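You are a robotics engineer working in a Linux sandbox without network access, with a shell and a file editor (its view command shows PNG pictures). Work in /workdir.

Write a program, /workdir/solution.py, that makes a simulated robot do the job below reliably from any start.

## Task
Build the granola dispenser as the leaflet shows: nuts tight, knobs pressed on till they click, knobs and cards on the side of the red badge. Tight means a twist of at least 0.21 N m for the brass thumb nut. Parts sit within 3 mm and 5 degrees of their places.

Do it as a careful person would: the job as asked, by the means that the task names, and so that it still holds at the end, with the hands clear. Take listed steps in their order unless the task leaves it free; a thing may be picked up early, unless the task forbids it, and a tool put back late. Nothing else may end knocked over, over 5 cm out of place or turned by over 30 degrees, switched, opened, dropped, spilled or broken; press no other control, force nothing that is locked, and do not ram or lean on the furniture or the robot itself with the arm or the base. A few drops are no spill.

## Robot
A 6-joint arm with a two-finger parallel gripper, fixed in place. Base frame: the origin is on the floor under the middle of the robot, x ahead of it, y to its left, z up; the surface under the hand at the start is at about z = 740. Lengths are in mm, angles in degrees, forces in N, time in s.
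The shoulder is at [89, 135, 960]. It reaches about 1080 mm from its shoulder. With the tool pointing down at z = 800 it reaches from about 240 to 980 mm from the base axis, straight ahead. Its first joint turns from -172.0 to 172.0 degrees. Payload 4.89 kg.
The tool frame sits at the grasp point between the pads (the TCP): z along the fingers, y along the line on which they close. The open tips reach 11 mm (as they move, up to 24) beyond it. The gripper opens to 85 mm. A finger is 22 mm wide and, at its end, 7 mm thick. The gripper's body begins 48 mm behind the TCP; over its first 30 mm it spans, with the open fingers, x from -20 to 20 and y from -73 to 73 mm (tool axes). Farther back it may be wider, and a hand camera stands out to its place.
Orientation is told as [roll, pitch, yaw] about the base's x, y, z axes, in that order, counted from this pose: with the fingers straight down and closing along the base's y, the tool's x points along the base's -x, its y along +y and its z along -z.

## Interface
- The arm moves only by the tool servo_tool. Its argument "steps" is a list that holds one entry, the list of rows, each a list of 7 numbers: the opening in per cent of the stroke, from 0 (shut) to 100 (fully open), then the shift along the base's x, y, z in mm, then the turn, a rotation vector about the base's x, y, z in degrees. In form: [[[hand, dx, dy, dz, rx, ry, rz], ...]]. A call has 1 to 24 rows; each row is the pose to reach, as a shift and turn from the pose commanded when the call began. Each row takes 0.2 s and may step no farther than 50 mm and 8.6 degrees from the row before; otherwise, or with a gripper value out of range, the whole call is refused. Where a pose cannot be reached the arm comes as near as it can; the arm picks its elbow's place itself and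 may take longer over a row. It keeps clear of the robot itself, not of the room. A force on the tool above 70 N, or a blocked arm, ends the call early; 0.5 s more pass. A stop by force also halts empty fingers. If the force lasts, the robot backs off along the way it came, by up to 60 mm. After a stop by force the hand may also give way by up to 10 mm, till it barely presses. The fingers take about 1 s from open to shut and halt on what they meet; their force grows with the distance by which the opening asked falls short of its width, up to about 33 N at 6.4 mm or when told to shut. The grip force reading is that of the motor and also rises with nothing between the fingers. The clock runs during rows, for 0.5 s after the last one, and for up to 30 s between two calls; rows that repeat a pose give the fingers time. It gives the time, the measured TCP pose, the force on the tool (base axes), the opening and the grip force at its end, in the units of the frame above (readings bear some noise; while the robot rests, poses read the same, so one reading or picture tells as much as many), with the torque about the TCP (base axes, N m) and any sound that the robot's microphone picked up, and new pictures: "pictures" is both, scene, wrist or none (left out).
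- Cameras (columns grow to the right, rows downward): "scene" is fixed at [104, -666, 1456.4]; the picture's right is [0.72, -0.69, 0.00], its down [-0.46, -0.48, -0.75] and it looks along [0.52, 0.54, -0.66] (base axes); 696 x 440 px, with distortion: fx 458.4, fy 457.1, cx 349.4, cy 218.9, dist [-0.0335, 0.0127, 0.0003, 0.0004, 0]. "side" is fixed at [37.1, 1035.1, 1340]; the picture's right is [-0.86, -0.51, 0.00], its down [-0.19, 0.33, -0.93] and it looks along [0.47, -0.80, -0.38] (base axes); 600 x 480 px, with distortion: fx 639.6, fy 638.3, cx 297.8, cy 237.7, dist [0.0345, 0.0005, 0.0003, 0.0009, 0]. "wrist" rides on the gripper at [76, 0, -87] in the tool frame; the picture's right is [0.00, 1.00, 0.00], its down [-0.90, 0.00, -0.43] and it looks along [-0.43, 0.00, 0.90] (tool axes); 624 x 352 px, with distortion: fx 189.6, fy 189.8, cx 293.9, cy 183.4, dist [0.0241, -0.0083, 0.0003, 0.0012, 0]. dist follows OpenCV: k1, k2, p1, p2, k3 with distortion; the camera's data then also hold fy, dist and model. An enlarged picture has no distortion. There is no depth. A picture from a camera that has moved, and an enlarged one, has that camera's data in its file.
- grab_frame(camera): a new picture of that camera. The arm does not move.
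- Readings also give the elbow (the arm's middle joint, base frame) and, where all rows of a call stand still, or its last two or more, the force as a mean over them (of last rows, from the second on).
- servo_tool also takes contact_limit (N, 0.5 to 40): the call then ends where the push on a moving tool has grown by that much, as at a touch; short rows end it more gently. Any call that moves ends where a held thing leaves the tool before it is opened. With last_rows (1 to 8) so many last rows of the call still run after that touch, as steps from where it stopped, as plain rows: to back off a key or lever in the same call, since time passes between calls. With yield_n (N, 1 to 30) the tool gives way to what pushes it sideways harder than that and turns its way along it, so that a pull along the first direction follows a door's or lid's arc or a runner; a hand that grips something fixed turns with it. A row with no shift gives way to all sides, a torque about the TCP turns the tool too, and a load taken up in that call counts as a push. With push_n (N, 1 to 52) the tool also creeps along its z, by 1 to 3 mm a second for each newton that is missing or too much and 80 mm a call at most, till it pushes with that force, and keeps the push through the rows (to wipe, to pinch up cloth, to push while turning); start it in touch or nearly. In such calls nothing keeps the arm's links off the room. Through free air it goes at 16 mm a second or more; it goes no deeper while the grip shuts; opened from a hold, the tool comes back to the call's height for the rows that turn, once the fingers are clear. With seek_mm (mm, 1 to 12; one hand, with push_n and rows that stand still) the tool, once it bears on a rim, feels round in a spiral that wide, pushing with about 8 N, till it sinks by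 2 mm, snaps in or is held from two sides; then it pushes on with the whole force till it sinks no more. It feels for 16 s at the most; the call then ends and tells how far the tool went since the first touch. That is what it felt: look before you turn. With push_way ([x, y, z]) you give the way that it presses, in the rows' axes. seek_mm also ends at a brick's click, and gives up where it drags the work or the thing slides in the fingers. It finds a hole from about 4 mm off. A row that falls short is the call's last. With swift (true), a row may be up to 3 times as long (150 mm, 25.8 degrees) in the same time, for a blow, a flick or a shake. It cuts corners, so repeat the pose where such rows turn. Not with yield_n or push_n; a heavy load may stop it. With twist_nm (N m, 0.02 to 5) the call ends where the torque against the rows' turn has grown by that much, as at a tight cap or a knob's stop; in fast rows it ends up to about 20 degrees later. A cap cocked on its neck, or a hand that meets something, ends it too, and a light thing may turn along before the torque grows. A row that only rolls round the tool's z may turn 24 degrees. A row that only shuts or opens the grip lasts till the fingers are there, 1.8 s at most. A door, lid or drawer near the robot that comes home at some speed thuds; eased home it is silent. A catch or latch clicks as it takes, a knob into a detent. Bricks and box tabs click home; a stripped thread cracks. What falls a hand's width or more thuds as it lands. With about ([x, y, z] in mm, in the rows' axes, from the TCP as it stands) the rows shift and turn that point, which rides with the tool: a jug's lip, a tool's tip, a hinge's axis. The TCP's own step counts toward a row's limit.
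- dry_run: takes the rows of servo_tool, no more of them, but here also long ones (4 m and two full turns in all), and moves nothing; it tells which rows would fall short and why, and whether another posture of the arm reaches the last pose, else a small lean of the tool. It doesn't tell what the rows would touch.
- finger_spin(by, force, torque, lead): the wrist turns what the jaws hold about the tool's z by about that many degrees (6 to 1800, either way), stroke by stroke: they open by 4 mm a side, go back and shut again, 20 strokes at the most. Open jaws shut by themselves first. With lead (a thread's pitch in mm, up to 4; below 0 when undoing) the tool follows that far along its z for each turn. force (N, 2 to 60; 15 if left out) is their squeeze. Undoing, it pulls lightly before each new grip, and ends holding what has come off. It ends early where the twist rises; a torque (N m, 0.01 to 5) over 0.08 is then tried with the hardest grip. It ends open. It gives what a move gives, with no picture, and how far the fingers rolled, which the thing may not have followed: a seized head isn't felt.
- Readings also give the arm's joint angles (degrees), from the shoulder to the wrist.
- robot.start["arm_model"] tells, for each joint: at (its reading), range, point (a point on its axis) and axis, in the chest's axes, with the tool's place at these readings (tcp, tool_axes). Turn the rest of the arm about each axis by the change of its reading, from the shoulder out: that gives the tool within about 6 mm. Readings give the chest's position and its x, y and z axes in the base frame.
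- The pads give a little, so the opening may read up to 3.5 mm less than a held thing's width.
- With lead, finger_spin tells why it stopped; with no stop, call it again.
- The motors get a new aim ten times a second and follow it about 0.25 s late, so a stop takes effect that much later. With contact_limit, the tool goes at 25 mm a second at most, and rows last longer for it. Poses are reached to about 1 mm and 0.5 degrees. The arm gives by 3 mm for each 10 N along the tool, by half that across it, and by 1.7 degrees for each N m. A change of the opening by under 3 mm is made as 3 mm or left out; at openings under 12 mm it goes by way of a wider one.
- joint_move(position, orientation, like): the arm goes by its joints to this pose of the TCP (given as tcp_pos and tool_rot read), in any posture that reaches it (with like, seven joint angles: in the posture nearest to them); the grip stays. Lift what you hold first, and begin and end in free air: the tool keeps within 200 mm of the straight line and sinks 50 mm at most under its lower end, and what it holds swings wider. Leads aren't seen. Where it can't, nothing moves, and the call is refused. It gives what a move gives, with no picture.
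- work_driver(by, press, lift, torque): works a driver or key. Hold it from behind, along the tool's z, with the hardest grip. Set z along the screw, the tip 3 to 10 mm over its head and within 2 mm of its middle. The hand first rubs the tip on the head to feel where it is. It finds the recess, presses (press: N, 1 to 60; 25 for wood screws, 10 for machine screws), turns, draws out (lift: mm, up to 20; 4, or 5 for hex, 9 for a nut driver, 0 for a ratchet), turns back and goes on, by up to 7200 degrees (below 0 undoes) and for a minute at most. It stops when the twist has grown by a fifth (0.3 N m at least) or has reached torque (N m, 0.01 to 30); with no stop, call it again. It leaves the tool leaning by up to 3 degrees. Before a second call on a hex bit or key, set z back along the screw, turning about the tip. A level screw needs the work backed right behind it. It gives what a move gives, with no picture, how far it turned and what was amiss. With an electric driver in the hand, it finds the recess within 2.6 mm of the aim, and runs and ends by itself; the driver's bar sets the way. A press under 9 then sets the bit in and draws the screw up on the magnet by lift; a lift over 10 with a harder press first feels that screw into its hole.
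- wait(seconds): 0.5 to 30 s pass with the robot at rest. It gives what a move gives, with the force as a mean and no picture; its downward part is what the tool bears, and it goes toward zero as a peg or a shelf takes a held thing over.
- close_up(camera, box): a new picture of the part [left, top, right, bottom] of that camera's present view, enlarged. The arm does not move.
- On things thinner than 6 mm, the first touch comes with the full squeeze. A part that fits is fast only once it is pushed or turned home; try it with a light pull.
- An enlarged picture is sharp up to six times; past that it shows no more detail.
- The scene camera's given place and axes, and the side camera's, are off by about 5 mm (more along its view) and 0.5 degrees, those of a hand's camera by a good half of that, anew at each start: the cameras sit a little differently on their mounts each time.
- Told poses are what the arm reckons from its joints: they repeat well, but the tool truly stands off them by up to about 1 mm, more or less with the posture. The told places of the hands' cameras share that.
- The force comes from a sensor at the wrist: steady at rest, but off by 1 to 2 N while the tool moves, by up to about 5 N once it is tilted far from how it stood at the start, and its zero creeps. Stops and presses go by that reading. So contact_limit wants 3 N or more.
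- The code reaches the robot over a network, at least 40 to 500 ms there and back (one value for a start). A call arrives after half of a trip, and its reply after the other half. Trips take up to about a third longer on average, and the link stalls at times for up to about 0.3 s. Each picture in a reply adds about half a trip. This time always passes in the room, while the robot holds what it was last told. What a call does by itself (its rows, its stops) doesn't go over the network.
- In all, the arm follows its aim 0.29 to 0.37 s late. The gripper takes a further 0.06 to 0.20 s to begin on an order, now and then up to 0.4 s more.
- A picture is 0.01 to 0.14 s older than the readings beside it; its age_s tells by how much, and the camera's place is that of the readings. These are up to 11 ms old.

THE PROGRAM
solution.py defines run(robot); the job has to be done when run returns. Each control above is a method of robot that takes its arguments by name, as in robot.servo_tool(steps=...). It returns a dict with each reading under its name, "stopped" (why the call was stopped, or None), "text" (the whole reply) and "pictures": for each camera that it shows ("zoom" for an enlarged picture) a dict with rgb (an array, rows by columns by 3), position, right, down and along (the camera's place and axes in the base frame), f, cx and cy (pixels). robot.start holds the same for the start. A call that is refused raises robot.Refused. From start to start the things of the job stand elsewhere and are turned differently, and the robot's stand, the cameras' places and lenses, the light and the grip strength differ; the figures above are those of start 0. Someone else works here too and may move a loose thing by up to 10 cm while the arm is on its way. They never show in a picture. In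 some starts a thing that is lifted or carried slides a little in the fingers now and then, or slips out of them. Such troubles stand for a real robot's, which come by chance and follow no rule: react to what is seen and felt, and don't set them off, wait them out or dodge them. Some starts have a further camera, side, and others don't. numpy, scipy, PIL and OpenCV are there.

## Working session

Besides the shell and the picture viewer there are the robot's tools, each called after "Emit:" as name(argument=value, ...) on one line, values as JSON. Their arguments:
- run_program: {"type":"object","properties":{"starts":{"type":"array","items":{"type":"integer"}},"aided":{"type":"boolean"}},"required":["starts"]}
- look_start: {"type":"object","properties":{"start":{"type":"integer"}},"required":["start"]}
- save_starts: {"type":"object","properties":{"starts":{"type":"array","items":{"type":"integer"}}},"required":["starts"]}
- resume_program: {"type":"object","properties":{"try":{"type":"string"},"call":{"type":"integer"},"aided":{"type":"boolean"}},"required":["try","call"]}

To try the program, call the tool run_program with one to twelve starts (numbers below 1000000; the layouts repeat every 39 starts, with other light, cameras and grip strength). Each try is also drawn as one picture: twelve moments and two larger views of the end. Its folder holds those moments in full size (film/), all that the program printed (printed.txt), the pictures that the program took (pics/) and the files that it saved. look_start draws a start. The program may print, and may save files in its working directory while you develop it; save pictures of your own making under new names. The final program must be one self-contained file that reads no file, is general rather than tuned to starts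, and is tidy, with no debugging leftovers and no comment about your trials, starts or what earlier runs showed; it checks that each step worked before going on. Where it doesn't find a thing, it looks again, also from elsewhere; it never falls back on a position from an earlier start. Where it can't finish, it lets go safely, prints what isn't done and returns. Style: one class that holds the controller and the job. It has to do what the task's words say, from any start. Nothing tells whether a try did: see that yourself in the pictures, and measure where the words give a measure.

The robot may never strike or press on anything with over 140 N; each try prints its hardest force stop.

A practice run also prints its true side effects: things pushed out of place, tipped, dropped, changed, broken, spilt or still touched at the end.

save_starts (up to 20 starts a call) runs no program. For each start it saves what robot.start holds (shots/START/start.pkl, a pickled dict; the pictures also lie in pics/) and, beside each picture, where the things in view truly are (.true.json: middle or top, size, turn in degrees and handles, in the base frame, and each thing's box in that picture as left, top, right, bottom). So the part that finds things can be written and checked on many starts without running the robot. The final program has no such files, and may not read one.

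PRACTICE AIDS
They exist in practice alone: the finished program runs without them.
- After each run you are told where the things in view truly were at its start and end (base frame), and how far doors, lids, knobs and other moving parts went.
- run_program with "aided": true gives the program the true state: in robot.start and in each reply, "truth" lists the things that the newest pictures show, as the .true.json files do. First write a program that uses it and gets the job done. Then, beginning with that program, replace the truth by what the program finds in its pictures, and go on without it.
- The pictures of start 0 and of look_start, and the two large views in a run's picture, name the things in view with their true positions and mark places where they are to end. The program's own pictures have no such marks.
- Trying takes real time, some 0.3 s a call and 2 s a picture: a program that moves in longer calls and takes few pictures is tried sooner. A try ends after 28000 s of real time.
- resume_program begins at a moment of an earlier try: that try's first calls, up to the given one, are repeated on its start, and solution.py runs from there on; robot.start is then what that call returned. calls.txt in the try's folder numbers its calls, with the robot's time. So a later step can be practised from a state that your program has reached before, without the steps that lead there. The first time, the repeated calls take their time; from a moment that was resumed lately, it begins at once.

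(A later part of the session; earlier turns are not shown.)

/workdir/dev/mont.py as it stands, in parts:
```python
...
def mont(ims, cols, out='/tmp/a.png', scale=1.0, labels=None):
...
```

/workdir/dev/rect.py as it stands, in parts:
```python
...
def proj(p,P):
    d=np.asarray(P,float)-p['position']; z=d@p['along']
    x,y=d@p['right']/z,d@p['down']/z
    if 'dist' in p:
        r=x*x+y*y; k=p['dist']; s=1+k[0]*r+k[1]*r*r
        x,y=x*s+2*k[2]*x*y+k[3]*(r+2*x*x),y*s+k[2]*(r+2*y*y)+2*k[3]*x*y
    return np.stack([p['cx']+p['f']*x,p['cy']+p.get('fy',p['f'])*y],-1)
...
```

```bash
cd /workdir/dev; cat > geo.py <<'E'
import itertools
from types import SimpleNamespace as Record

import cv2
import numpy as np
from scipy.spatial.transform import Rotation

X, Y, Z = np.eye(3)


# ---------------------------------------------------------------- poses (4 x 4, mm and degrees)

def pose(x=0.0, y=0.0, z=0.0, yaw=0.0):
    T = turn(Z * yaw)
    T[:3, 3] = x, y, z
    return T


def turn(rotvec, about=(0.0, 0.0, 0.0)):
    T = np.eye(4)
    T[:3, :3] = Rotation.from_rotvec(np.radians(rotvec)).as_matrix()
    T[:3, 3] = about - T[:3, :3] @ about
    return T


def shift(vector):
    T = np.eye(4)
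    T[:3, 3] = vector
    return T


def inverse(T):
    out = np.eye(4)
    out[:3, :3] = T[:3, :3].T
    out[:3, 3] = -T[:3, :3].T @ T[:3, 3]
    return out


def apply(T, points):
    return np.asarray(points, float) @ T[:3, :3].T + T[:3, 3]


def rotvec_of(T):
    return np.degrees(Rotation.from_matrix(T[:3, :3]).as_rotvec())


def yaw_of(T):
    return np.degrees(np.arctan2(T[1, 0], T[0, 0]))


def wrap(angle, period=360.0):
    return (angle + period / 2) % period - period / 2


def unit(v):
    return v / np.maximum(np.linalg.norm(v, axis=-1, keepdims=True), 1e-9)


def twisted(T, twist):
    """T moved by a small shift (mm) and turn (degrees) along its own axes."""
    return T @ shift(twist[:3]) @ turn(twist[3:])


# ---------------------------------------------------------------- shapes: edges, faces and rods

def shape(edges=(), faces=(), rods=()):
    """Edges show in pictures, faces hide them, and rods (end, end, radius) show by their outline."""
    return Record(edges=np.reshape(edges, (-1, 2, 3)).astype(float),
                  faces=np.reshape(faces, (-1, 4, 3)).astype(float), rods=list(rods))


def join(*shapes):
    return shape(np.concatenate([s.edges for s in shapes]), np.concatenate([s.faces for s in shapes]),
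                 [rod for s in shapes for rod in s.rods])


def placed(s, T):
    return shape(apply(T, s.edges), apply(T, s.faces), [(apply(T, a), apply(T, b), r) for a, b, r in s.rods])


def both(s):
    """A shape and its mirror image in x."""
    return join(s, placed(s, np.diag([-1.0, 1, 1, 1])))


def lofted(rings, marked, trim=0.0):
    rings = np.array(rings, float)
    after = np.roll(rings, -1, axis=1)
    inward = unit(after - rings) * trim
    edges = np.stack([rings + inward, after - inward], 2)[list(marked)]
    return shape(edges, np.stack([rings[:-1], after[:-1], after[1:], rings[1:]], 2))


def square(profile, marked=(), longer=0.0, trim=3.0):
    """A profile of (half width, height) swept round a rectangle; the marked corners give edges."""
    return lofted([[(sx * (r + longer), sy * r, z) for sx, sy in ((1, 1), (-1, 1), (-1, -1), (1, -1))]
                   for r, z in profile], marked, trim)


def lathe(profile, marked=(), outlined=(), sides=20):
    """A profile of (radius, height) swept round z; outlined names its straight stretches."""
    a = np.arange(sides) * 2 * np.pi / sides
    grow = 1 + (np.pi / sides) ** 2 / 3
    s = lofted([np.stack([r * grow * np.cos(a), r * grow * np.sin(a), z + 0 * a], 1) for r, z in profile], marked)
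    s.faces[..., :2] *= 0.98
    s.rods = [(Z * profile[i][1], Z * profile[i + 1][1], profile[i][0]) for i in outlined]
    return s


def block(xs, ys, zs, marked=(), trim=1.0):
    """A box; marked may hold 0 for the edges of its foot and 1 for those of its top."""
    rings = [[(xs[0], ys[0], z), (xs[1], ys[0], z), (xs[1], ys[1], z), (xs[0], ys[1], z)] for z in zs]
    return join(lofted(rings, marked, trim), shape(faces=rings))


def lines(*edges):
    return shape(edges)


def hidden(points, eye, faces):
    """Which points have a face between them and the eye."""
    if not len(faces) or not len(points):
        return np.zeros(len(points), bool)
    rays = eye - points
    length = np.linalg.norm(rays, axis=1, keepdims=True)
    rays = rays / length
    normal = unit(np.cross(faces[:, 2] - faces[:, 0], faces[:, 3] - faces[:, 1]))
    slope = rays @ normal.T
    depth = ((faces[:, 0] * normal).sum(1) - points @ normal.T) / np.where(abs(slope) < 1e-6, 1e-6, slope)
    hit = (depth > 0.5) & (depth < length) & (abs(slope) > 1e-3)
    for i in range(4):
        inward = np.cross(normal, faces[:, (i + 1) % 4] - faces[:, i])
        hit &= points @ inward.T + depth * (rays @ inward.T) >= (faces[:, i] * inward).sum(1) - 1e-6
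    return hit.any(1)


def visible_pieces(s, eye, blockers=None, length=10.0):
    """The shape's edges and outlines, cut into short pieces, that the eye (in its frame) can see."""
    edges = list(s.edges)
    for a, b, r in s.rods:
        axis = unit(b - a)
        toward = eye - a - axis * ((eye - a) @ axis)
        near = r / max(np.linalg.norm(toward), 1.01 * r)
        for side in (-1, 1):
            out = r * (unit(toward) * near + side * np.cross(axis, unit(toward)) * np.sqrt(1 - near ** 2))
            edges.append(np.array([a + out + axis * 0.7, b + out - axis * 0.7]))
    pieces = []
    for a, b in edges:
        cuts = np.linspace(a, b, max(1, round(np.linalg.norm(b - a) / length)) + 1)
        pieces.append(np.stack([cuts[:-1], cuts[1:]], 1))
    pieces = np.concatenate(pieces)
    faces = s.faces if blockers is None else np.concatenate([s.faces, blockers])
    probes = pieces[:, :1] + (pieces[:, 1:] - pieces[:, :1]) * np.array([0.15, 0.85])[:, None]
    return pieces[~hidden(probes.reshape(-1, 3), eye, faces).reshape(-1, 2).any(1)]


# ---------------------------------------------------------------- pictures

def view_of(picture, correction=np.eye(4)):
    """A picture with its camera's pose and a tone-evened copy for finding edges."""
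    told = np.eye(4)
    u, _, vt = np.linalg.svd(np.stack([picture['right'], picture['down'], picture['along']], 1))
    told[:3, :3], told[:3, 3] = u @ vt, picture['position']
    tone = cv2.GaussianBlur(16 * np.sqrt(picture['rgb'].astype(np.float32) + 6), (0, 0), 0.7)
    return Record(rgb=picture['rgb'], tone=tone, told=told, T=told @ correction, size=picture['rgb'].shape[1::-1],
                  f=np.array([picture['f'], picture.get('fy', picture['f'])]),
                  c=np.array([picture['cx'], picture['cy']]), dist=picture.get('dist'), blockers=np.zeros((0, 4, 3)))


def project(view, points):
    """Pixels of points; those behind the camera or far off its axis get pixels outside the picture."""
    local = apply(inverse(view.T), points)
    xy = local[..., :2] / np.maximum(local[..., 2:], 1e-3)
    if view.dist is not None:
        k1, k2, p1, p2 = view.dist[:4]
        x, y = xy[..., 0], xy[..., 1]
        r2 = np.minimum(x * x + y * y, 4.5)
        k = 1 + k1 * r2 + k2 * r2 * r2
        xy = np.stack([x * k + 2 * p1 * np.clip(x * y, -3, 3) + p2 * (r2 + 2 * np.minimum(x * x, 4.5)),
                       y * k + 2 * p2 * np.clip(x * y, -3, 3) + p1 * (r2 + 2 * np.minimum(y * y, 4.5))], -1)
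    return np.clip(xy * view.f + view.c, -1e4, 1e4)


def inside(view, pixels, border=2):
    return ((pixels >= border) & (pixels <= np.array(view.size) - 1 - border)).all(-1)


def sample(image, pixels):
    grid = np.asarray(pixels, np.float32).reshape(len(pixels), -1, 2)
    found = cv2.remap(image, grid, None, cv2.INTER_LINEAR, borderMode=cv2.BORDER_REPLICATE)
    return found.reshape(pixels.shape[:-1] + image.shape[2:])


# ---------------------------------------------------------------- fitting a shape to pictures

def edge_evidence(s, T, view, reach, length=10.0):
    """For each visible piece of edge: where the picture shows edges across it, within reach (mm)."""
    back = inverse(T)
    pieces = apply(T, visible_pieces(s, apply(back, view.T[:3, 3]), apply(back, view.blockers), length))
    ends = project(view, pieces)
    span = np.linalg.norm(ends[:, 1] - ends[:, 0], axis=1)
    keep = inside(view, ends).all(1) & (span > 1.5)
    pieces, ends, span = pieces[keep], ends[keep], span[keep]
    if not len(pieces):
        return None
    middle = pieces.mean(1)
    across = unit(ends[:, 1] - ends[:, 0]) @ np.array([[0, 1], [-1, 0]])
    here = project(view, middle)
    gain = np.stack([((project(view, middle + 0.1 * e) - here) * across).sum(1) / 0.1 for e in (X, Y, Z)], 1)
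    scale = np.linalg.norm(gain, axis=1)
    half = int(np.ceil(reach * np.median(scale) / 0.5)) + 4
    steps = np.arange(-half, half + 1) * 0.5
    count = int(np.clip(np.median(span) / 1.5, 4, 14))
    along = ends[:, :1] + (ends[:, 1:] - ends[:, :1]) * ((np.arange(count) + 0.5) / count)[:, None]
    profile = sample(view.tone, along[:, :, None] + across[:, None, None] * steps[:, None]).mean(1)
    change = profile[:, 2:] - profile[:, :-2]
    grey = change.mean(2, keepdims=True)
    slope = np.sqrt(grey[..., 0] ** 2 + 3 * ((change - grey) ** 2).mean(2))
    before, at, after = slope[:, :-2], slope[:, 1:-1], slope[:, 2:]
    peak = np.where((at >= before) & (at > after), at, 0)
    place = steps[2:-2] + 0.25 * (before - after) / np.minimum(before - 2 * at + after, -1e-6)
    best = np.argsort(-peak, axis=1)[:, :int(4 + reach)]
    peak, place = np.take_along_axis(peak, best, 1), np.take_along_axis(place, best, 1)
    floor = 0.8 + 3 * np.percentile(slope, 25)
    strength = peak ** 2 / (peak ** 2 + floor ** 2 + 0.04 * peak[:, :1] ** 2)
    return Record(points=middle, normal=gain / scale[:, None], offset=np.where(peak > 0, place, 0) / scale[:, None],
                  strength=strength, weight=np.minimum(np.linalg.norm(pieces[:, 1] - pieces[:, 0], axis=1) / 8, 1) ** 0.5,
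                  pixel=1 / scale)


def twist_rates(evidence, T):
    """How far each piece moves across itself for each mm and degree of a twist of the frame T."""
    normal = evidence.normal @ T[:3, :3]
    return np.hstack([normal, np.radians(np.cross(apply(inverse(T), evidence.points), normal))])


def stacked(found):
    width = max(e.offset.shape[1] for e in found)
    wide = {key: np.vstack([np.pad(getattr(e, key), ((0, 0), (0, width - e.offset.shape[1]))) for e in found])
            for key in ('offset', 'strength')}
    return Record(**wide, **{key: np.concatenate([getattr(e, key) for e in found])
                             for key in ('points', 'normal', 'weight', 'pixel')})


def agreement(evidence, moved, blur):
    """How well each piece, moved across itself so far, lies on an edge, and that edge's offset."""
    width = np.hypot(blur, 0.6 * evidence.pixel)[:, None]
    match = evidence.strength * np.exp(-0.5 * ((evidence.offset - moved[..., None]) / width) ** 2)
    best = match.argmax(-1)
    return match.max(-1), evidence.offset[np.arange(len(width)), best]


def settle(evidence, rates, start, spread, blurs):
    """Weighted least squares on the nearest edges; spread is the expected size of each unknown."""
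    x = np.array(start, float)
    for blur in blurs:
        for _ in range(4):
            match, offset = agreement(evidence, rates @ x, blur)
            w = match * evidence.weight / (0.3 ** 2 + evidence.pixel ** 2)
            x = np.linalg.solve((rates.T * w) @ rates + np.diag(1 / np.square(spread)), (rates.T * w) @ offset)
    return x, np.average(agreement(evidence, rates @ x, 0.35)[0], weights=evidence.weight)


FLAT = (0, 1, 5)


def fit(s, T, views, reach=3.0, free=FLAT, swing=3.0):
    """The pose near T (within about reach mm and swing degrees, in the free ways) that suits the views best.

    Returns the pose and the share of the visible edges that the pictures bear out."""
    free, score = list(free), 0.0
    radius = np.linalg.norm(s.edges[..., :2], axis=-1).max()
    while True:
        limits = np.array([reach] * 3 + [swing] * 3)[free]
        scope = reach + (np.radians(swing) * radius * 0.7 if max(free) > 2 else 0)
        found = [e for e in (edge_evidence(s, T, v, 1.2 * scope + 0.5) for v in views) if e]
        if sum(len(e.points) for e in found) < 4:
            return T, 0.0
        evidence = stacked(found)
        rates = twist_rates(evidence, T)[:, free]
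        last = reach <= 1.0
        blur = max(0.4, scope / 5)
        if last or len(free) > 4:
            x, score = settle(evidence, rates, 0 * limits, limits * 3, (blur * 1.5, blur, 0.3 if last else blur / 2))
        else:
            grid = np.array(list(itertools.product(np.linspace(-1, 1, 7 if len(free) < 4 else 5), repeat=len(free)))) * limits
            totals = agreement(evidence, grid @ rates.T, blur)[0] @ evidence.weight
            x, score = max((settle(evidence, rates, grid[i], limits * 3, (blur, blur / 2, 0.3))
                            for i in np.argsort(-totals)[:6]), key=lambda result: result[1])
        twist = np.zeros(6)
        twist[free] = x
        T = twisted(T, twist)
        if last:
            return T, score
        reach, swing = (1.0, min(swing, np.degrees(1 / radius))) if reach <= 4 else (reach / 3, swing / 2.5)
E
cat > models.py <<'E'
from geo import *
def mk(name, p):
    g=Record(**p)
    if name=='bridge':
        hole=placed(square([(g.w,0),(g.w,g.h)],(0,1),trim=1),pose(g.wx))
        bolt=placed(lathe([(g.r,0),(g.r,g.h)],(1,),sides=10),pose(g.bx))
        return join(square([(g.b,0),(g.b,g.h)],(1,),g.a-g.b,1),both(join(hole,bolt)))
    if name=='catcher':
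        return square([(g.b,g.z0),(g.b,g.h),(g.i,g.h),(g.i,g.fl),(0,g.fl)],(0,1,2,3),g.l,5)
    if name=='chute':
        return square([(g.bo,0),(g.m,g.zm),(g.m,g.z1),(g.o,g.z1),(g.o,g.h),(g.c,g.h),(g.i,g.zc),(g.i,g.zl),(g.t,g.zl),(g.t,g.zm),(g.bi,0)],(0,1,3,4,5,6,7,8,10))
    if name=='seal':
        return square([(g.m,0),(g.m,g.z1),(g.o,g.z1),(g.o,g.h),(g.c,g.h),(g.i,g.zc),(g.i,0)],(0,2,3,4,5,6))
    if name=='housing':
        walls=both(join(block((g.i,g.o),(-g.o,g.o),(g.z1,g.h)),*[block((g.s2,g.o),(sy*g.i,sy*g.o),(g.z1,g.h)) for sy in(1,-1)],*[block((g.s,g.o),(sy*g.i,sy*g.o),(g.z1,g.zc)) for sy in(1,-1)]))
        e=[[(r,-r+1,g.h),(r,r-1,g.h)] for r in(g.o,g.i)]
        for sy in(1,-1):
            for r in(g.o,g.i):
                e+=[[(g.s2+.5,sy*r,g.h),(r-1,sy*r,g.h)],[(g.s,sy*r,g.zs+1),(g.s,sy*r,g.zc-1)],[(g.s2,sy*r,g.h),(g.s,sy*r,g.zc)],[(0,sy*r,g.zs),(g.s-.5,sy*r,g.zs)]]
            e+=[[(g.o,sy*g.o,g.z1+4),(g.o,sy*g.o,g.h-1)]]
        low=square([(g.t,0),(g.m,0),(g.m,g.z1),(g.o,g.z1),(g.o,g.zs),(g.i,g.zs),(g.i,g.zl),(g.t,g.zl),(g.t,0)],(0,1,3,7))
        return join(walls,both(lines(*e)),low)
    if name=='hopper':
        b=square([(g.t,0),(g.n,0),(g.n,g.zn),(g.o,g.zw),(g.o,g.h),(g.i,g.h),(g.i,g.zw2)],(0,1,2,3,4,5,6),trim=5); b.faces=b.faces[:0]
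        side=block((g.pi,g.po),(-g.pf,-g.o),(g.p0,g.p1),(1,),0.3)
        e=lines(*[[(x,-g.pf,g.p0+1),(x,-g.pf,g.p1-1)] for x in(g.po,)],[(g.pi,-g.pf,g.p2+1),(g.pi,-g.pf,g.p1-1)],[(0,-g.pf,g.p0),(g.po-1,-g.pf,g.p0)],[(0,-g.pf,g.p2),(g.pi-1,-g.pf,g.p2)])
        return join(b,both(join(side,e)),block((-g.po,g.po),(-g.pf,-g.o),(g.p0,g.p2)))
    if name=='lid':
        return join(square([(g.m,0),(g.m,g.z1),(g.o,g.z1),(g.o,g.z2),(0,g.z2)],(0,2,3),trim=5),lathe([(g.r,g.z2),(g.r,g.zc),(g.r2,g.h),(0,g.h)],(0,1,2),(0,),16))
    if name=='nut':
        return lathe([(g.b,0),(g.b,g.z1),(g.r,g.z1),(g.r,g.h),(g.i,g.h),(g.i,0)],(0,2,3,4,5),(2,),16)
    if name=='knob':
        return lathe([(g.r0,0),(g.r,g.zc),(g.r2,g.h),(0,g.h)],(0,1,2),(0,),16)
    if name=='wheel':
        blade=join(block((3,g.r),(-g.t,g.t),(-g.l,g.l)),lines([(g.r,-g.t,1-g.l),(g.r,-g.t,g.l-1)],[(g.r,g.t,1-g.l),(g.r,g.t,g.l-1)],*[[(8,t,z),(g.r-1,t,z)] for z in(-g.l,g.l) for t in(-g.t,g.t)]))
        shaft=lathe([(0,-g.back),(g.s,-g.back),(g.s,-g.l),(g.s,g.l),(g.s,g.c0),(g.c,g.c0),(g.c,g.c1),(g.s2,g.c1),(g.s2,g.e-.8),(g.s2-.8,g.e),(0,g.e)],(1,5,6,9),(1,3,5,7),12)
        return placed(join(shaft,*[placed(blade,pose(yaw=60*k)) for k in range(6)]),pose(z=g.z)@turn(X*90))
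    if name=='cards':
        card=join(block((-g.w,g.w),(-g.t,g.t),(5,g.h),(1,)),both(lines(*[[(g.w,y,g.hz+2),(g.w,y,g.h-2)] for y in(-g.t,g.t)])))
        return join(block((-g.a,g.a),(-g.b,g.b),(0,g.hz),(0,1)),placed(card,pose(y=g.y)),placed(card,pose(y=-g.y)))
    if name=='stand':
        post=join(block((g.px-g.pa,g.px+g.pa),(-g.pb,g.pb),(g.z,g.pz),(0,1),2),lines(*[[(g.px+sx*g.pa,sy*g.pb,g.z+2),(g.px+sx*g.pa,sy*g.pb,g.pz-2)] for sx in(1,-1) for sy in(1,-1)]),placed(lathe([(g.sr,g.pz),(g.sr,g.sz),(0,g.sz)],(1,),(0,),8),pose(g.sx)))
        rails=[block((-g.rl,g.rl),(sy*g.ri,sy*g.ro),(g.z,g.rz),(0,1),2) for sy in(1,-1)]
        return join(block((-g.a,g.a),(-g.b,g.b),(0,g.z),(0,1),4),both(post),*rails,block((-g.bx,g.bx),(-g.b1,-g.b0),(g.z,g.bz),(1,)))
P0=dict(
bridge=dict(a=128,b=36,h=10,w=24,wx=52,r=5,bx=115),
catcher=dict(b=29,l=73.5,h=17,i=26,fl=3,z0=2),
chute=dict(bo=18,m=23,zm=12,z1=22,o=29,h=36,c=26,i=24.7,zc=34.7,zl=28,t=19.5,bi=15),
seal=dict(m=24.5,z1=6,o=29,h=15,c=21.9,i=20.6,zc=13.7),
housing=dict(o=29,i=25.4,z1=7,h=61,s=4.7,s2=9,zc=54,zs=29,t=20,m=24,zl=10),
hopper=dict(t=17,n=19.8,zn=10,o=46,zw=45,h=104,i=43.5,zw2=46,pi=27.5,po=30,pf=54,p0=66,p1=90,p2=69),
lid=dict(m=42.5,z1=7,o=45.5,z2=10,r=11,zc=27.5,r2=9.5,h=29),
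nut=dict(b=8,z1=5,r=13,h=17,i=4.2),
knob=dict(r0=16,r=16,zc=18,r2=14,h=20),
wheel=dict(r=21,t=1.2,l=22.5,back=32,s=4,c0=31,c=8,c1=43,s2=4,e=55,z=19),
cards=dict(w=26.5,t=1.5,h=57,hz=22,a=34,b=36,y=22),
stand=dict(px=115,pa=10,pb=15,z=8,pz=95,sr=4,sz=118,sx=115,rl=82,ri=31.5,ro=35,rz=11,a=130,b=59.5,bx=50.5,b0=40,b1=57,bz=8.4))
E
cat > draw.py <<'E'
from geo import *
def overlay(v,items,crop=None,gam=0.7,scale=1):
    im=(255*(v.rgb/255.)**gam).astype(np.uint8)
    if scale!=1: im=cv2.resize(im,None,fx=scale,fy=scale,interpolation=cv2.INTER_CUBIC)
    allp=[]
    for s,T in items:
        b=inverse(T); pc=apply(T,visible_pieces(s,apply(b,v.T[:3,3]),apply(b,v.blockers)))
        uv=(project(v,pc)+.5)*scale-.5; allp.append(uv.reshape(-1,2))
        for a,b in uv:
            a,b=a+(b-a)*.2,a+(b-a)*.8
            cv2.line(im,tuple(int(x) for x in a*16),tuple(int(x) for x in b*16),(255,0,255),1,cv2.LINE_AA,4)
    if crop:
        p=np.concatenate(allp); c=(p.min(0)+p.max(0))/2 if len(p) else np.array(im.shape[1::-1])/2
        x=int(np.clip(c[0]-crop/2,0,max(0,im.shape[1]-crop))); y=int(np.clip(c[1]-crop/2,0,max(0,im.shape[0]-crop))); im=im[y:y+crop,x:x+crop]
    return im
E
cat > calib0.py <<'E'
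import pickle
from models import *; from draw import *; from mont import mont
np.set_printoptions(precision=2,suppress=True,linewidth=150)
M=pickle.load(open('../runs/007_start0/meas.pkl','rb'))
s=mk('bridge',P0['bridge']); T=pose(608,-49,740,-91)
vs=[view_of(p) for n,p,r in M if n=='bridge']
for v in vs:
    Ti,sc=fit(s,T,[v],6); print(Ti[:3,3],yaw_of(Ti).round(2),sc)
C=np.eye(4)
for it,(reach,blurs) in enumerate(((6,(3,2,1)),(3,(1,.6,.4)),(1.5,(.5,.3)),(1.5,(.4,.3)))):
    ev=[];R=[]
    for v in vs:
        v.T=v.told@C; e=edge_evidence(s,T,v,reach); ev.append(e); R.append(np.hstack([twist_rates(e,T),-twist_rates(e,v.T)]))
    x,sc=settle(stacked(ev),np.vstack(R),np.zeros(12),[10,10,10,1,1,5,5,5,5,1,1,1],blurs)
    T=twisted(T,x[:6]);C=twisted(C,x[6:]); print(sc,T[:3,3],rotvec_of(T),C[:3,3],rotvec_of(C))
for v in vs:
    v.T=v.told@C
    Ti,sc=fit(s,T,[v],2); print(Ti[:3,3],yaw_of(Ti).round(2),sc)
pickle.dump(C,open('C0.pkl','wb'))
E
python3 calib0.py
```

```text
[608.73 -47.91 740.  ] -90.94 0.7417093388724803
[607.46 -48.87 740.  ] -91.0 0.7343036418356589
[608.03 -49.55 740.  ] -90.92 0.7679166278409685
[609.01 -48.92 740.  ] -90.98 0.7512738740105152
[608.48 -47.75 740.  ] -90.89 0.6318042175454518
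[607.5  -48.19 740.  ] -90.78 0.6903061243938208
[608.96 -49.43 740.  ] -90.78 0.7416931772584925
0.7692235774105058 [608.31 -48.79 739.82] [ -0.15  -0.04 -90.59] [ 0.47 -1.91 -1.51] [-0.37 -0.13 -0.42]
0.7616013394609399 [608.29 -48.77 739.83] [ -0.16  -0.03 -90.63] [ 0.57 -1.97 -1.54] [-0.39 -0.16 -0.38]
0.696981986393534 [608.28 -48.77 739.81] [ -0.12  -0.07 -90.63] [ 0.54 -2.03 -1.56] [-0.4  -0.16 -0.38]
0.696566228973417 [608.29 -48.77 739.8 ] [ -0.13  -0.06 -90.66] [ 0.65 -2.02 -1.54] [-0.39 -0.18 -0.37]
[608.48 -48.71 739.8 ] -90.64 0.7904253886028063
[608.26 -48.99 739.8 ] -90.68 0.7824240009414534
[608.42 -48.71 739.8 ] -90.63 0.8001884215197395
[608.25 -48.74 739.8 ] -90.66 0.7828740998704204
[608.09 -48.62 739.8 ] -90.62 0.7012756420836651
[608.31 -48.7  739.8 ] -90.68 0.7562819171421284
[608.18 -49.12 739.8 ] -90.68 0.7626157873885326
```

```bash
cd /workdir/dev; cat > dims.py <<'E'
import pickle,sys
from models import *; from draw import *; from mont import mont
from scipy.spatial import cKDTree
np.set_printoptions(precision=2,suppress=True,linewidth=150)
M=pickle.load(open('../runs/007_start0/meas.pkl','rb')); C=pickle.load(open('C0.pkl','rb'))
z=739.8
T0=dict(bridge=pose(608.3,-48.8,z,-90.6),catcher=pose(520,-50,z,-90),chute=pose(666,-236,z,-126),housing=pose(660,225,z,-88),seal=pose(532,-344,z,78),hopper=pose(868,-323,z,-57)@pose(y=4),lid=pose(745,-430,z,-98),wheel=pose(537,-230,z,-98)@pose(y=11.3),cards=pose(623,-364,z,-87),knob=pose(545,232,z),nut=pose(459,152,z),stand=pose(745,-48.5,z,-90))
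def refine(name,vs,p,T,reaches=(4,3,2,1.5,1,1),fixed=(),free=FLAT):
    p=dict(p); keys=[k for k in p if k not in fixed]
    for reach in reaches:
        s=mk(name,p); ev=[];R=[]
        ps=[mk(name,{**p,k:p[k]+0.01}) for k in keys]
        for v in vs:
            e=edge_evidence(s,T,v,reach)
            if e is None: continue
            eye=apply(inverse(T),v.T[:3,3]); D=[]
            for q in ps:
                q=shape(q.edges,(),q.rods)
                mid=apply(T,visible_pieces(q,eye).mean(1)); d,i=cKDTree(mid).query(e.points)
                D.append(np.where(d<0.05,((mid[i]-e.points)*e.normal).sum(1)/0.01,0))
            ev.append(e); R.append(np.hstack([twist_rates(e,T)[:,free],np.array(D).T]))
        x,sc=settle(stacked(ev),np.vstack(R),np.zeros(len(free)+len(keys)),[3]*len(free)+[0.7]*len(keys),(reach/3,reach/4))
        t=np.zeros(6);t[list(free)]=x[:len(free)];T=twisted(T,t)
        for k,d in zip(keys,x[len(free):]): p[k]=round(float(p[k]+d),2)
    print(name,round(sc,2),T[:3,3],yaw_of(T).round(2),p); return p,T
if __name__=='__main__':
    ims=[]
    for name in sys.argv[1:]:
        vs=[view_of(p,C) for n,p,r in M if n==name or (name=='stand' and n=='post')]
        T,sc=fit(mk(name,P0[name]),T0[name],vs,4)
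        p,T=refine(name,vs,P0[name],T)
        ims+=[overlay(v,[(mk(name,p),T)],crop=None if name=='stand' else 350) for v in (vs if name=='stand' else vs[:4])]
        while len(ims)%4 and name!='stand': ims.append(ims[-1]*0)
    mont(ims,4 if name!='stand' else 2)
E
time python3 dims.py bridge catcher seal lid; python3 dims.py  chute housing hopper wheel
```

```text
bridge 0.63 [608.31 -48.81 739.8 ] -90.64 {'a': 127.88, 'b': 36.02, 'h': 9.83, 'w': 23.9, 'wx': 52.23, 'r': 4.75, 'bx': 114.91}
catcher 0.7 [520.07 -49.53 739.8 ] -89.85 {'b': 28.85, 'l': 73.53, 'h': 17.15, 'i': 25.87, 'fl': 4.86, 'z0': 3.08}
seal 0.69 [ 532.74 -343.57  739.8 ] 78.17 {'m': 22.38, 'z1': 6.67, 'o': 28.98, 'h': 15.59, 'c': 20.31, 'i': 20.64, 'zc': 14.27}
lid 0.75 [ 745.36 -429.45  739.8 ] -97.61 {'m': 42.99, 'z1': 7.5, 'o': 45.38, 'z2': 10.75, 'r': 11.88, 'zc': 27.63, 'r2': 10.03, 'h': 29.98}
chute 0.78 [ 666.07 -235.4   739.8 ] -125.86 {'bo': 16.84, 'm': 23.69, 'zm': 11.94, 'z1': 22.79, 'o': 29.02, 'h': 36.75, 'c': 25.81, 'i': 24.96, 'zc': 35.51, 'zl': 26.71, 't': 19.88, 'bi': 15.18}
housing 0.69 [660.41 225.08 739.8 ] -87.47 {'o': 28.68, 'i': 25.02, 'z1': 7.53, 'h': 61.42, 's': 4.43, 's2': 9.07, 'zc': 53.97, 'zs': 28.95, 't': 20.98, 'm': 24.12, 'zl': 10.88}
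hopper 0.41 [ 871.44 -320.12  739.8 ] -56.84 {'t': 17.19, 'n': 19.84, 'zn': 13.16, 'o': 46.13, 'zw': 40.88, 'h': 104.52, 'i': 43.11, 'zw2': 43.07, 'pi': 27.22, 'po': 30.84, 'pf': 53.79, 'p0': 64.07, 'p1': 90.39, 'p2': 72.53}
wheel 0.7 [ 547.99 -231.05  739.8 ] -97.77 {'r': 20.9, 't': 1.06, 'l': 22.23, 'back': 32.92, 's': 3.97, 'c0': 31.04, 'c': 7.97, 'c1': 43.08, 's2': 4.05, 'e': 54.16, 'z': 19.61}
real	0m1.976s
user	0m2.149s
sys	0m0.132s
```

View /tmp/a.png

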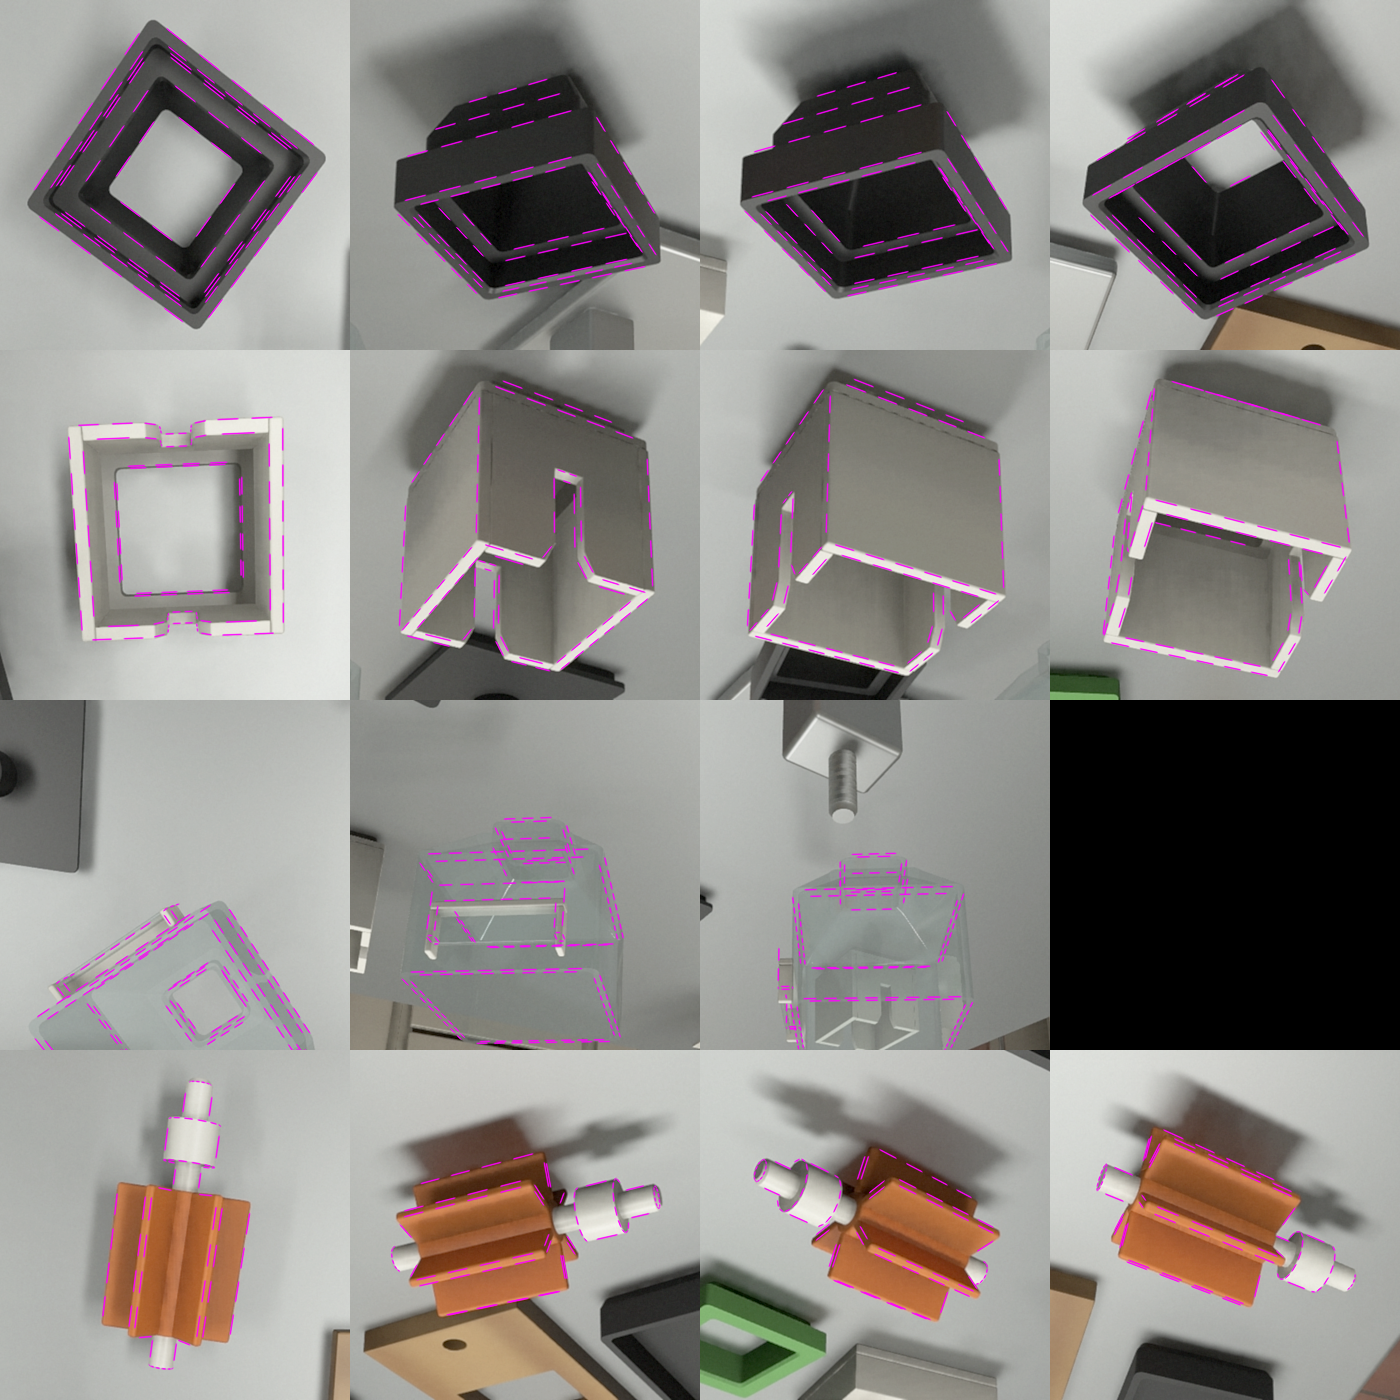

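```bash
cd /workdir/dev; cat > tri.py <<'E'
from dims import *
vs=[view_of(p,C) for n,p,r in M if n in('stand','post')]
T=T0['stand']
def rect(v,T,ha,hb,s):
    A,B=np.meshgrid(np.arange(-ha*s,ha*s+1)/s,-np.arange(-hb*s,hb*s+1)/s)
    im=sample(v.rgb,project(v,apply(T,np.stack([A,B,0*A],-1))))
    im=(255*(im/255.)**.7).astype(np.uint8)
    for g in range(-200,201,10):
        for h in range(-200,201,10):
            x,y=int((g+ha)*s),int((hb-h)*s)
            if 0<=x<im.shape[1] and 0<=y<im.shape[0]: cv2.drawMarker(im,(x,y),(255,0,0) if g and h else (0,0,255),cv2.MARKER_CROSS,4)
    return im
if __name__=='__main__':
    mont([rect(vs[i],T@pose(-115,0,100)@turn(X*90),25,40,5) for i in (1,4,5)]+[rect(vs[i],T@pose(-115,0,100)@turn(X*90)@turn(Y*90),25,40,5) for i in (3,5)],5,'/tmp/b.png')
E
python3 tri.py; python3 dims.py cards knob nut
```

```text
cards 0.66 [ 622.78 -363.25  739.8 ] -87.23 {'w': 26.11, 't': 1.4, 'h': 57.17, 'hz': 22.42, 'a': 33.82, 'b': 35.61, 'y': 21.94}
knob 0.73 [543.87 229.93 739.8 ] 2.38 {'r0': 17.03, 'r': 16.91, 'zc': 18.57, 'r2': 15.01, 'h': 20.73}
nut 0.3 [461.65 150.28 739.8 ] 0.04 {'b': 8.41, 'z1': 6.34, 'r': 13.15, 'h': 17.47, 'i': 5.32}
```

View /tmp/a.png

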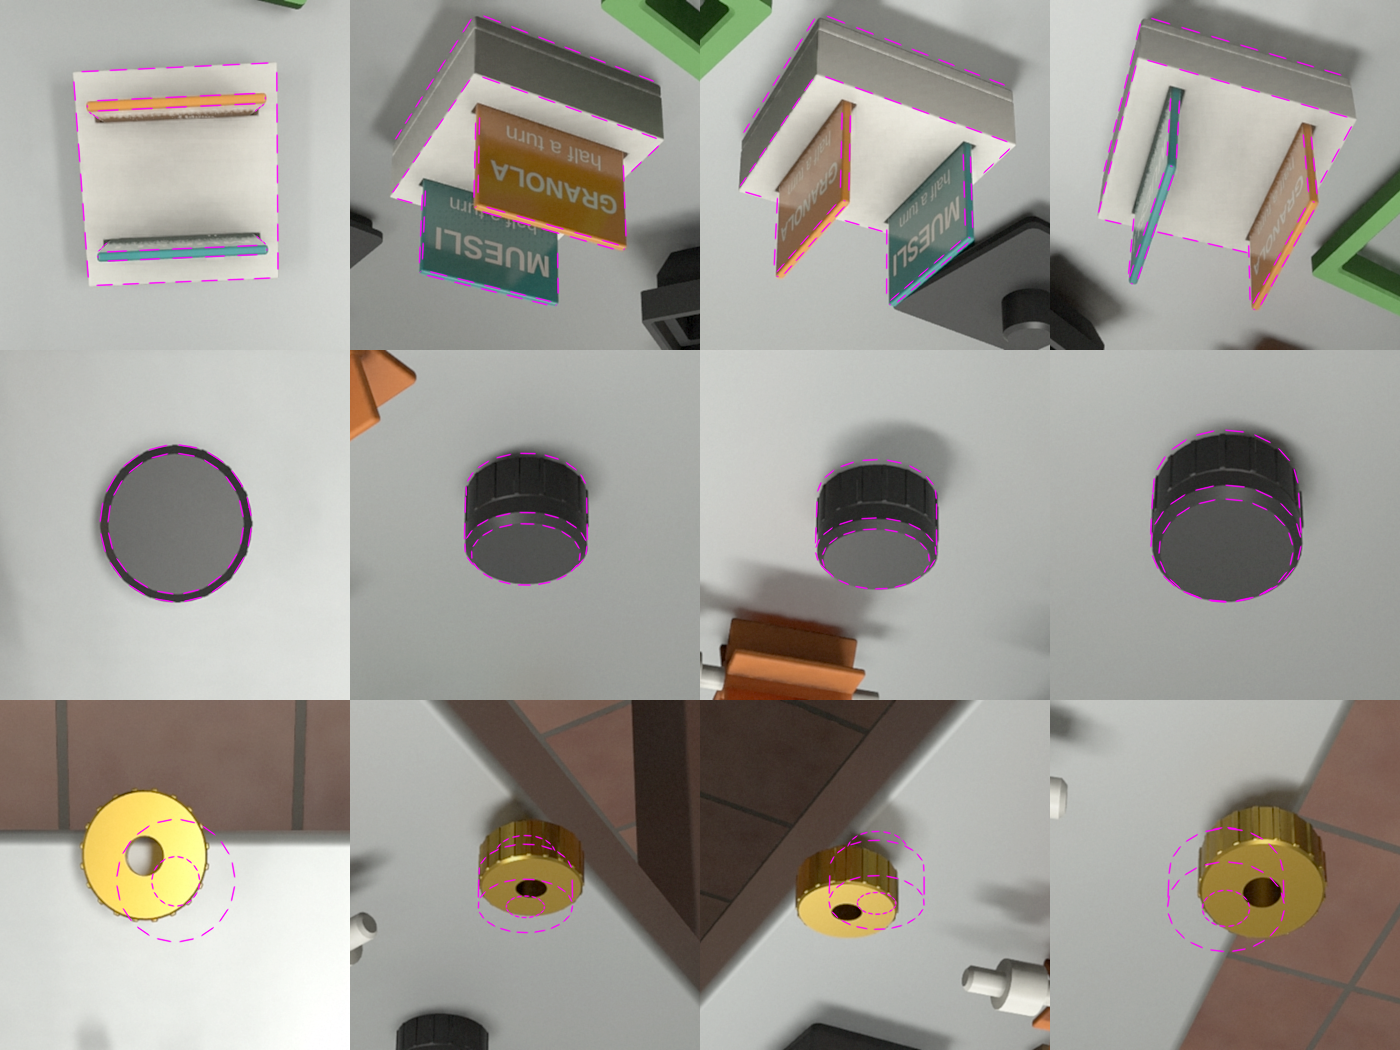

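View /tmp/b.png

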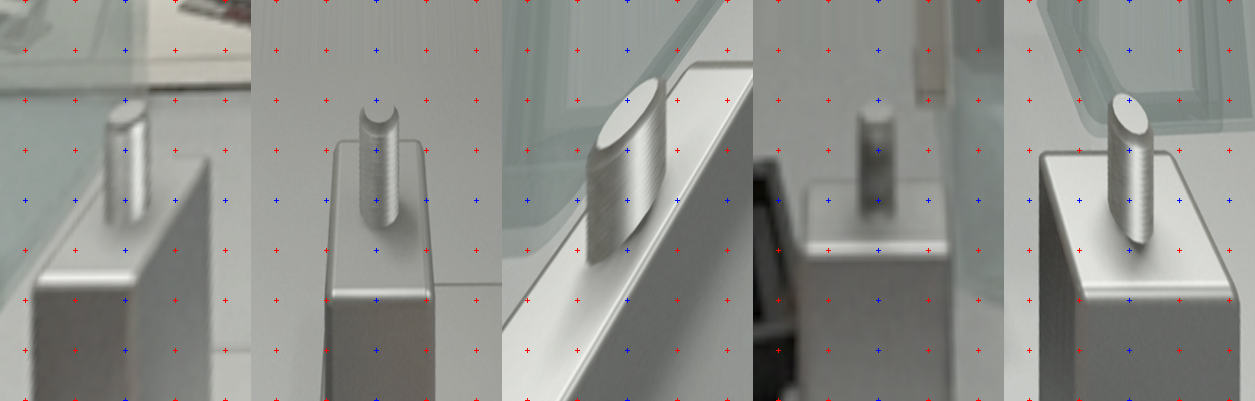

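```bash
cd /workdir/dev; sed -i 's/nut=pose(459,152,z)/nut=pose(456,143,z)/' dims.py; sed -i 's/pz=95/pz=98/; s/nut=dict(b=8,z1=5,r=13,h=17,i=4.2)/nut=dict(b=8,z1=5,r=14,h=17,i=4.2)/' models.py; python3 dims.py nut stand; python3 - <<'E'
from dims import *
M0=pickle.load(open('../runs/006_start0/meas.pkl','rb'))
vs=[view_of(M0[k],C) for k in('hopper_top','hopper_obl')]
p={'t': 17.19, 'n': 19.84, 'zn': 13.16, 'o': 46, 'zw': 42, 'h': 104.3, 'i': 43.3, 'zw2': 43.07, 'pi': 27.22, 'po': 30.3, 'pf': 53.79, 'p0': 67, 'p1': 90.39, 'p2': 70}
T,sc=fit(mk('hopper',p),pose(804,166,z,-88)@pose(y=4),vs,4)
p1,T1=refine('hopper',vs,p,T,(2,1.5,1,1))
vs2=[view_of(M0[k],C) for k in('hopper2_top','hopper2_obl')]
T,sc=fit(mk('hopper',p),pose(798,-277,z,-58)@pose(y=4),vs2,4)
p2,T2=refine('hopper',vs2,p,T,(2,1.5,1,1))
vs3=[view_of(p,C) for n,p,r in M if n=='hopper']
T,sc=fit(mk('hopper',p),T0['hopper'],vs3,4)
p3,T3=refine('hopper',vs3,p,T,(2,1.5,1,1))
from tri import rect
ims=[rect(vs3[1],T3@pose(0,-54,75)@turn(X*90),50,35,5),rect(vs3[2],T3@pose(-30,-40,75)@turn(X*90)@turn(Y*-90),50,35,5),rect(vs3[2],T3@pose(-46,0,35)@turn(X*90)@turn(Y*-90),50,35,5),rect(vs[0],T1@pose(0,-40,90),50,35,5),rect(vs2[0],T2@pose(0,-40,90),50,35,5),rect(vs3[1],T3@pose(0,-20,30)@turn(X*90),50,35,5)]
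mont([np.clip((i-i.mean())*2+140,0,255).astype(np.uint8) for i in ims],3,'/tmp/b.png')
E
```

```text
nut 0.73 [456.13 142.97 739.8 ] 0.08 {'b': 5.91, 'z1': 6.06, 'r': 13.72, 'h': 17.76, 'i': 4.19}
stand 0.62 [745.6  -49.32 739.8 ] -89.74 {'px': 115.29, 'pa': 9.81, 'pb': 13.91, 'z': 10.79, 'pz': 97.93, 'sr': 3.1, 'sz': 118.34, 'sx': 115.05, 'rl': 82.85, 'ri': 31.3, 'ro': 34.48, 'rz': 10.95, 'a': 128.53, 'b': 59.37, 'bx': 50.03, 'b0': 40.84, 'b1': 57.87, 'bz': 9.69}
hopper 0.69 [807.97 167.2  739.8 ] -88.12 {'t': 16.68, 'n': 19.59, 'zn': 13.79, 'o': 45.97, 'zw': 38.44, 'h': 104.32, 'i': 42.91, 'zw2': 38.51, 'pi': 28.16, 'po': 29.58, 'pf': 53.39, 'p0': 67.69, 'p1': 89.36, 'p2': 70.97}
hopper 0.65 [ 801.58 -274.44  739.8 ] -57.56 {'t': 16.69, 'n': 20.11, 'zn': 12.41, 'o': 45.9, 'zw': 38.72, 'h': 104.67, 'i': 42.84, 'zw2': 38.93, 'pi': 28.23, 'po': 29.55, 'pf': 53.49, 'p0': 69.42, 'p1': 90.56, 'p2': 71.15}
hopper 0.4 [ 871.25 -320.1   739.8 ] -56.88 {'t': 17.18, 'n': 19.6, 'zn': 14.31, 'o': 46.02, 'zw': 40.87, 'h': 104.6, 'i': 43.0, 'zw2': 43.17, 'pi': 26.94, 'po': 30.88, 'pf': 53.74, 'p0': 67.1, 'p1': 90.44, 'p2': 69.74}
```

View /tmp/b.png

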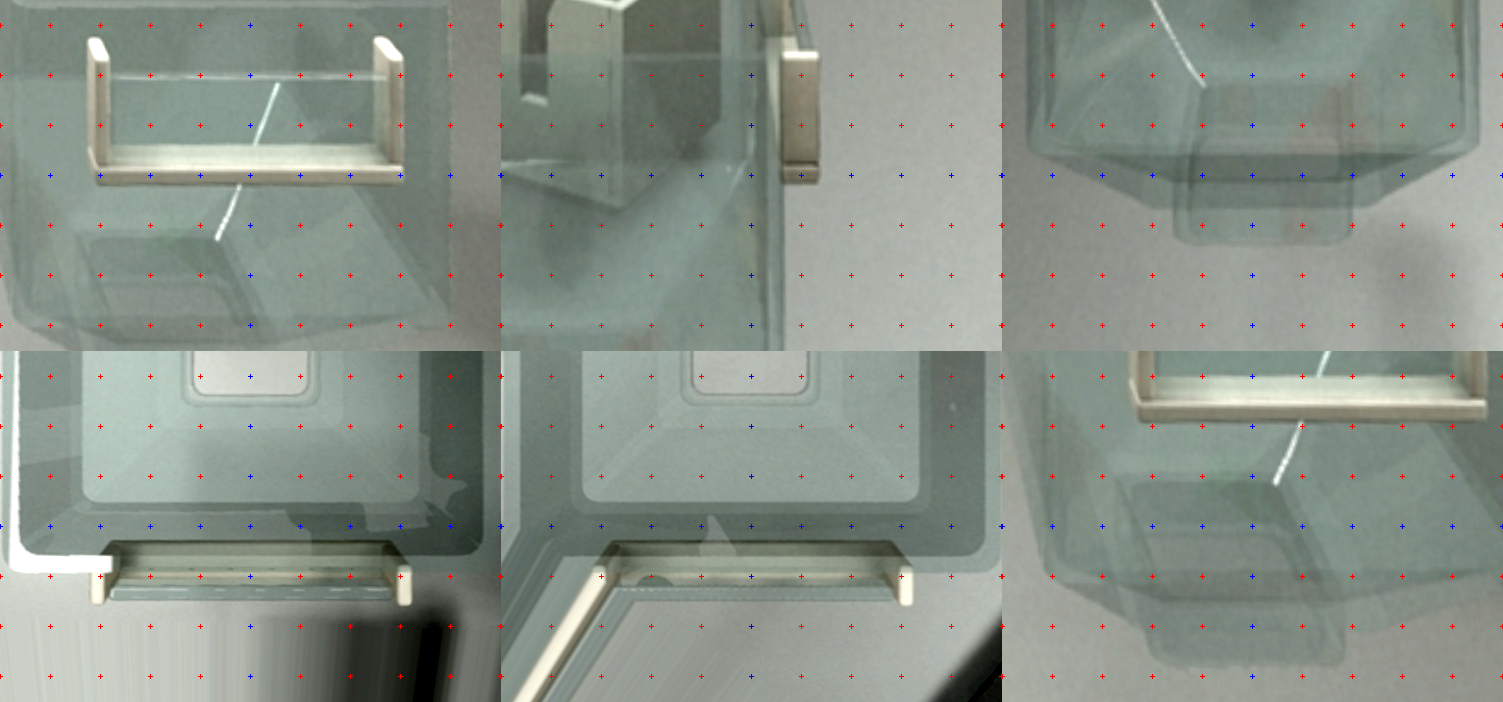

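```bash
cd /workdir; cat > solution.py <<'E'
import numpy as np, pickle, cv2
from scipy.spatial.transform import Rotation as Rot
def run(robot):
    out={}
    def show(tag,r): print(tag,r['t'],r['tcp_pos'],r['tool_rot'],r['ft_force'],r['moment'],r['width'],r['finger_force'],r['stopped'])
    def sv(tag,rows,**k):
        r=robot.servo_tool(steps=[rows],pictures='none',**k); show(tag,r); return r
    r=robot.joint_move(position=[560,330,800],orientation=[0,0,0]); show('jm',r)
    show('w',robot.wait(seconds=0.5))
    for d in (0.3,0.3,0.3,-0.3,-0.3,-1,1):
        sv('small %s'%d,[[100,d,0,0,0,0,d]])
    sv('big',[[100,0,-40*i,10*i,0,0,8*i] for i in(1,2,3)]); show('w',robot.wait(seconds=0.5))
    sv('big',[[100,0,40*i,-10*i,0,0,-8*i] for i in(1,2,3)]); r=robot.wait(seconds=0.5); show('w',r)
    for g in (100,85,70,45,25,0):
        r=sv('grip',[[g,0,0,775-r['tcp_pos'][2],0,0,0]]*1); r=sv('grip',[[g,0,0,0,0,0,0]])
        r=sv('touch',[[g,0,0,-2*i,0,0,0] for i in range(1,16)],contact_limit=3)
        if g==100: print(r['text'])
        show('w',robot.wait(seconds=0.5))
        r=sv('hold',[[g,0,0,0,0,0,0]]*2)
        r=sv('down1',[[g,0,0,-1,0,0,0]]*3)
        r=sv('down1',[[g,0,0,-1,0,0,0]]*3)
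        r=sv('up',[[g,0,0,15,0,0,0]])
    S=robot.start['pictures']['side']
    r=robot.joint_move(position=[560,330,950],orientation=[0,0,0])
    for yaw,g in((36,100),(126,100),(126,35),(126,0)):
        robot.joint_move(position=[560,330,950],orientation=[0,0,yaw]); r=sv('g',[[g,0,0,0,0,0,0]])
        d=np.array([560,330,1030])-S['position']; u=S['cx']+S['f']*(d@S['right'])/(d@S['along']); v=S['cy']+S['f']*(d@S['down'])/(d@S['along'])
        out[yaw,g]=(robot.close_up(camera='side',box=[max(0,int(u-130)),max(0,int(v-104)),int(u+130),int(v+104)])['pictures']['zoom'],r)
    pickle.dump(out,open('meas.pkl','wb'))
E
```

```text
(no output)
```

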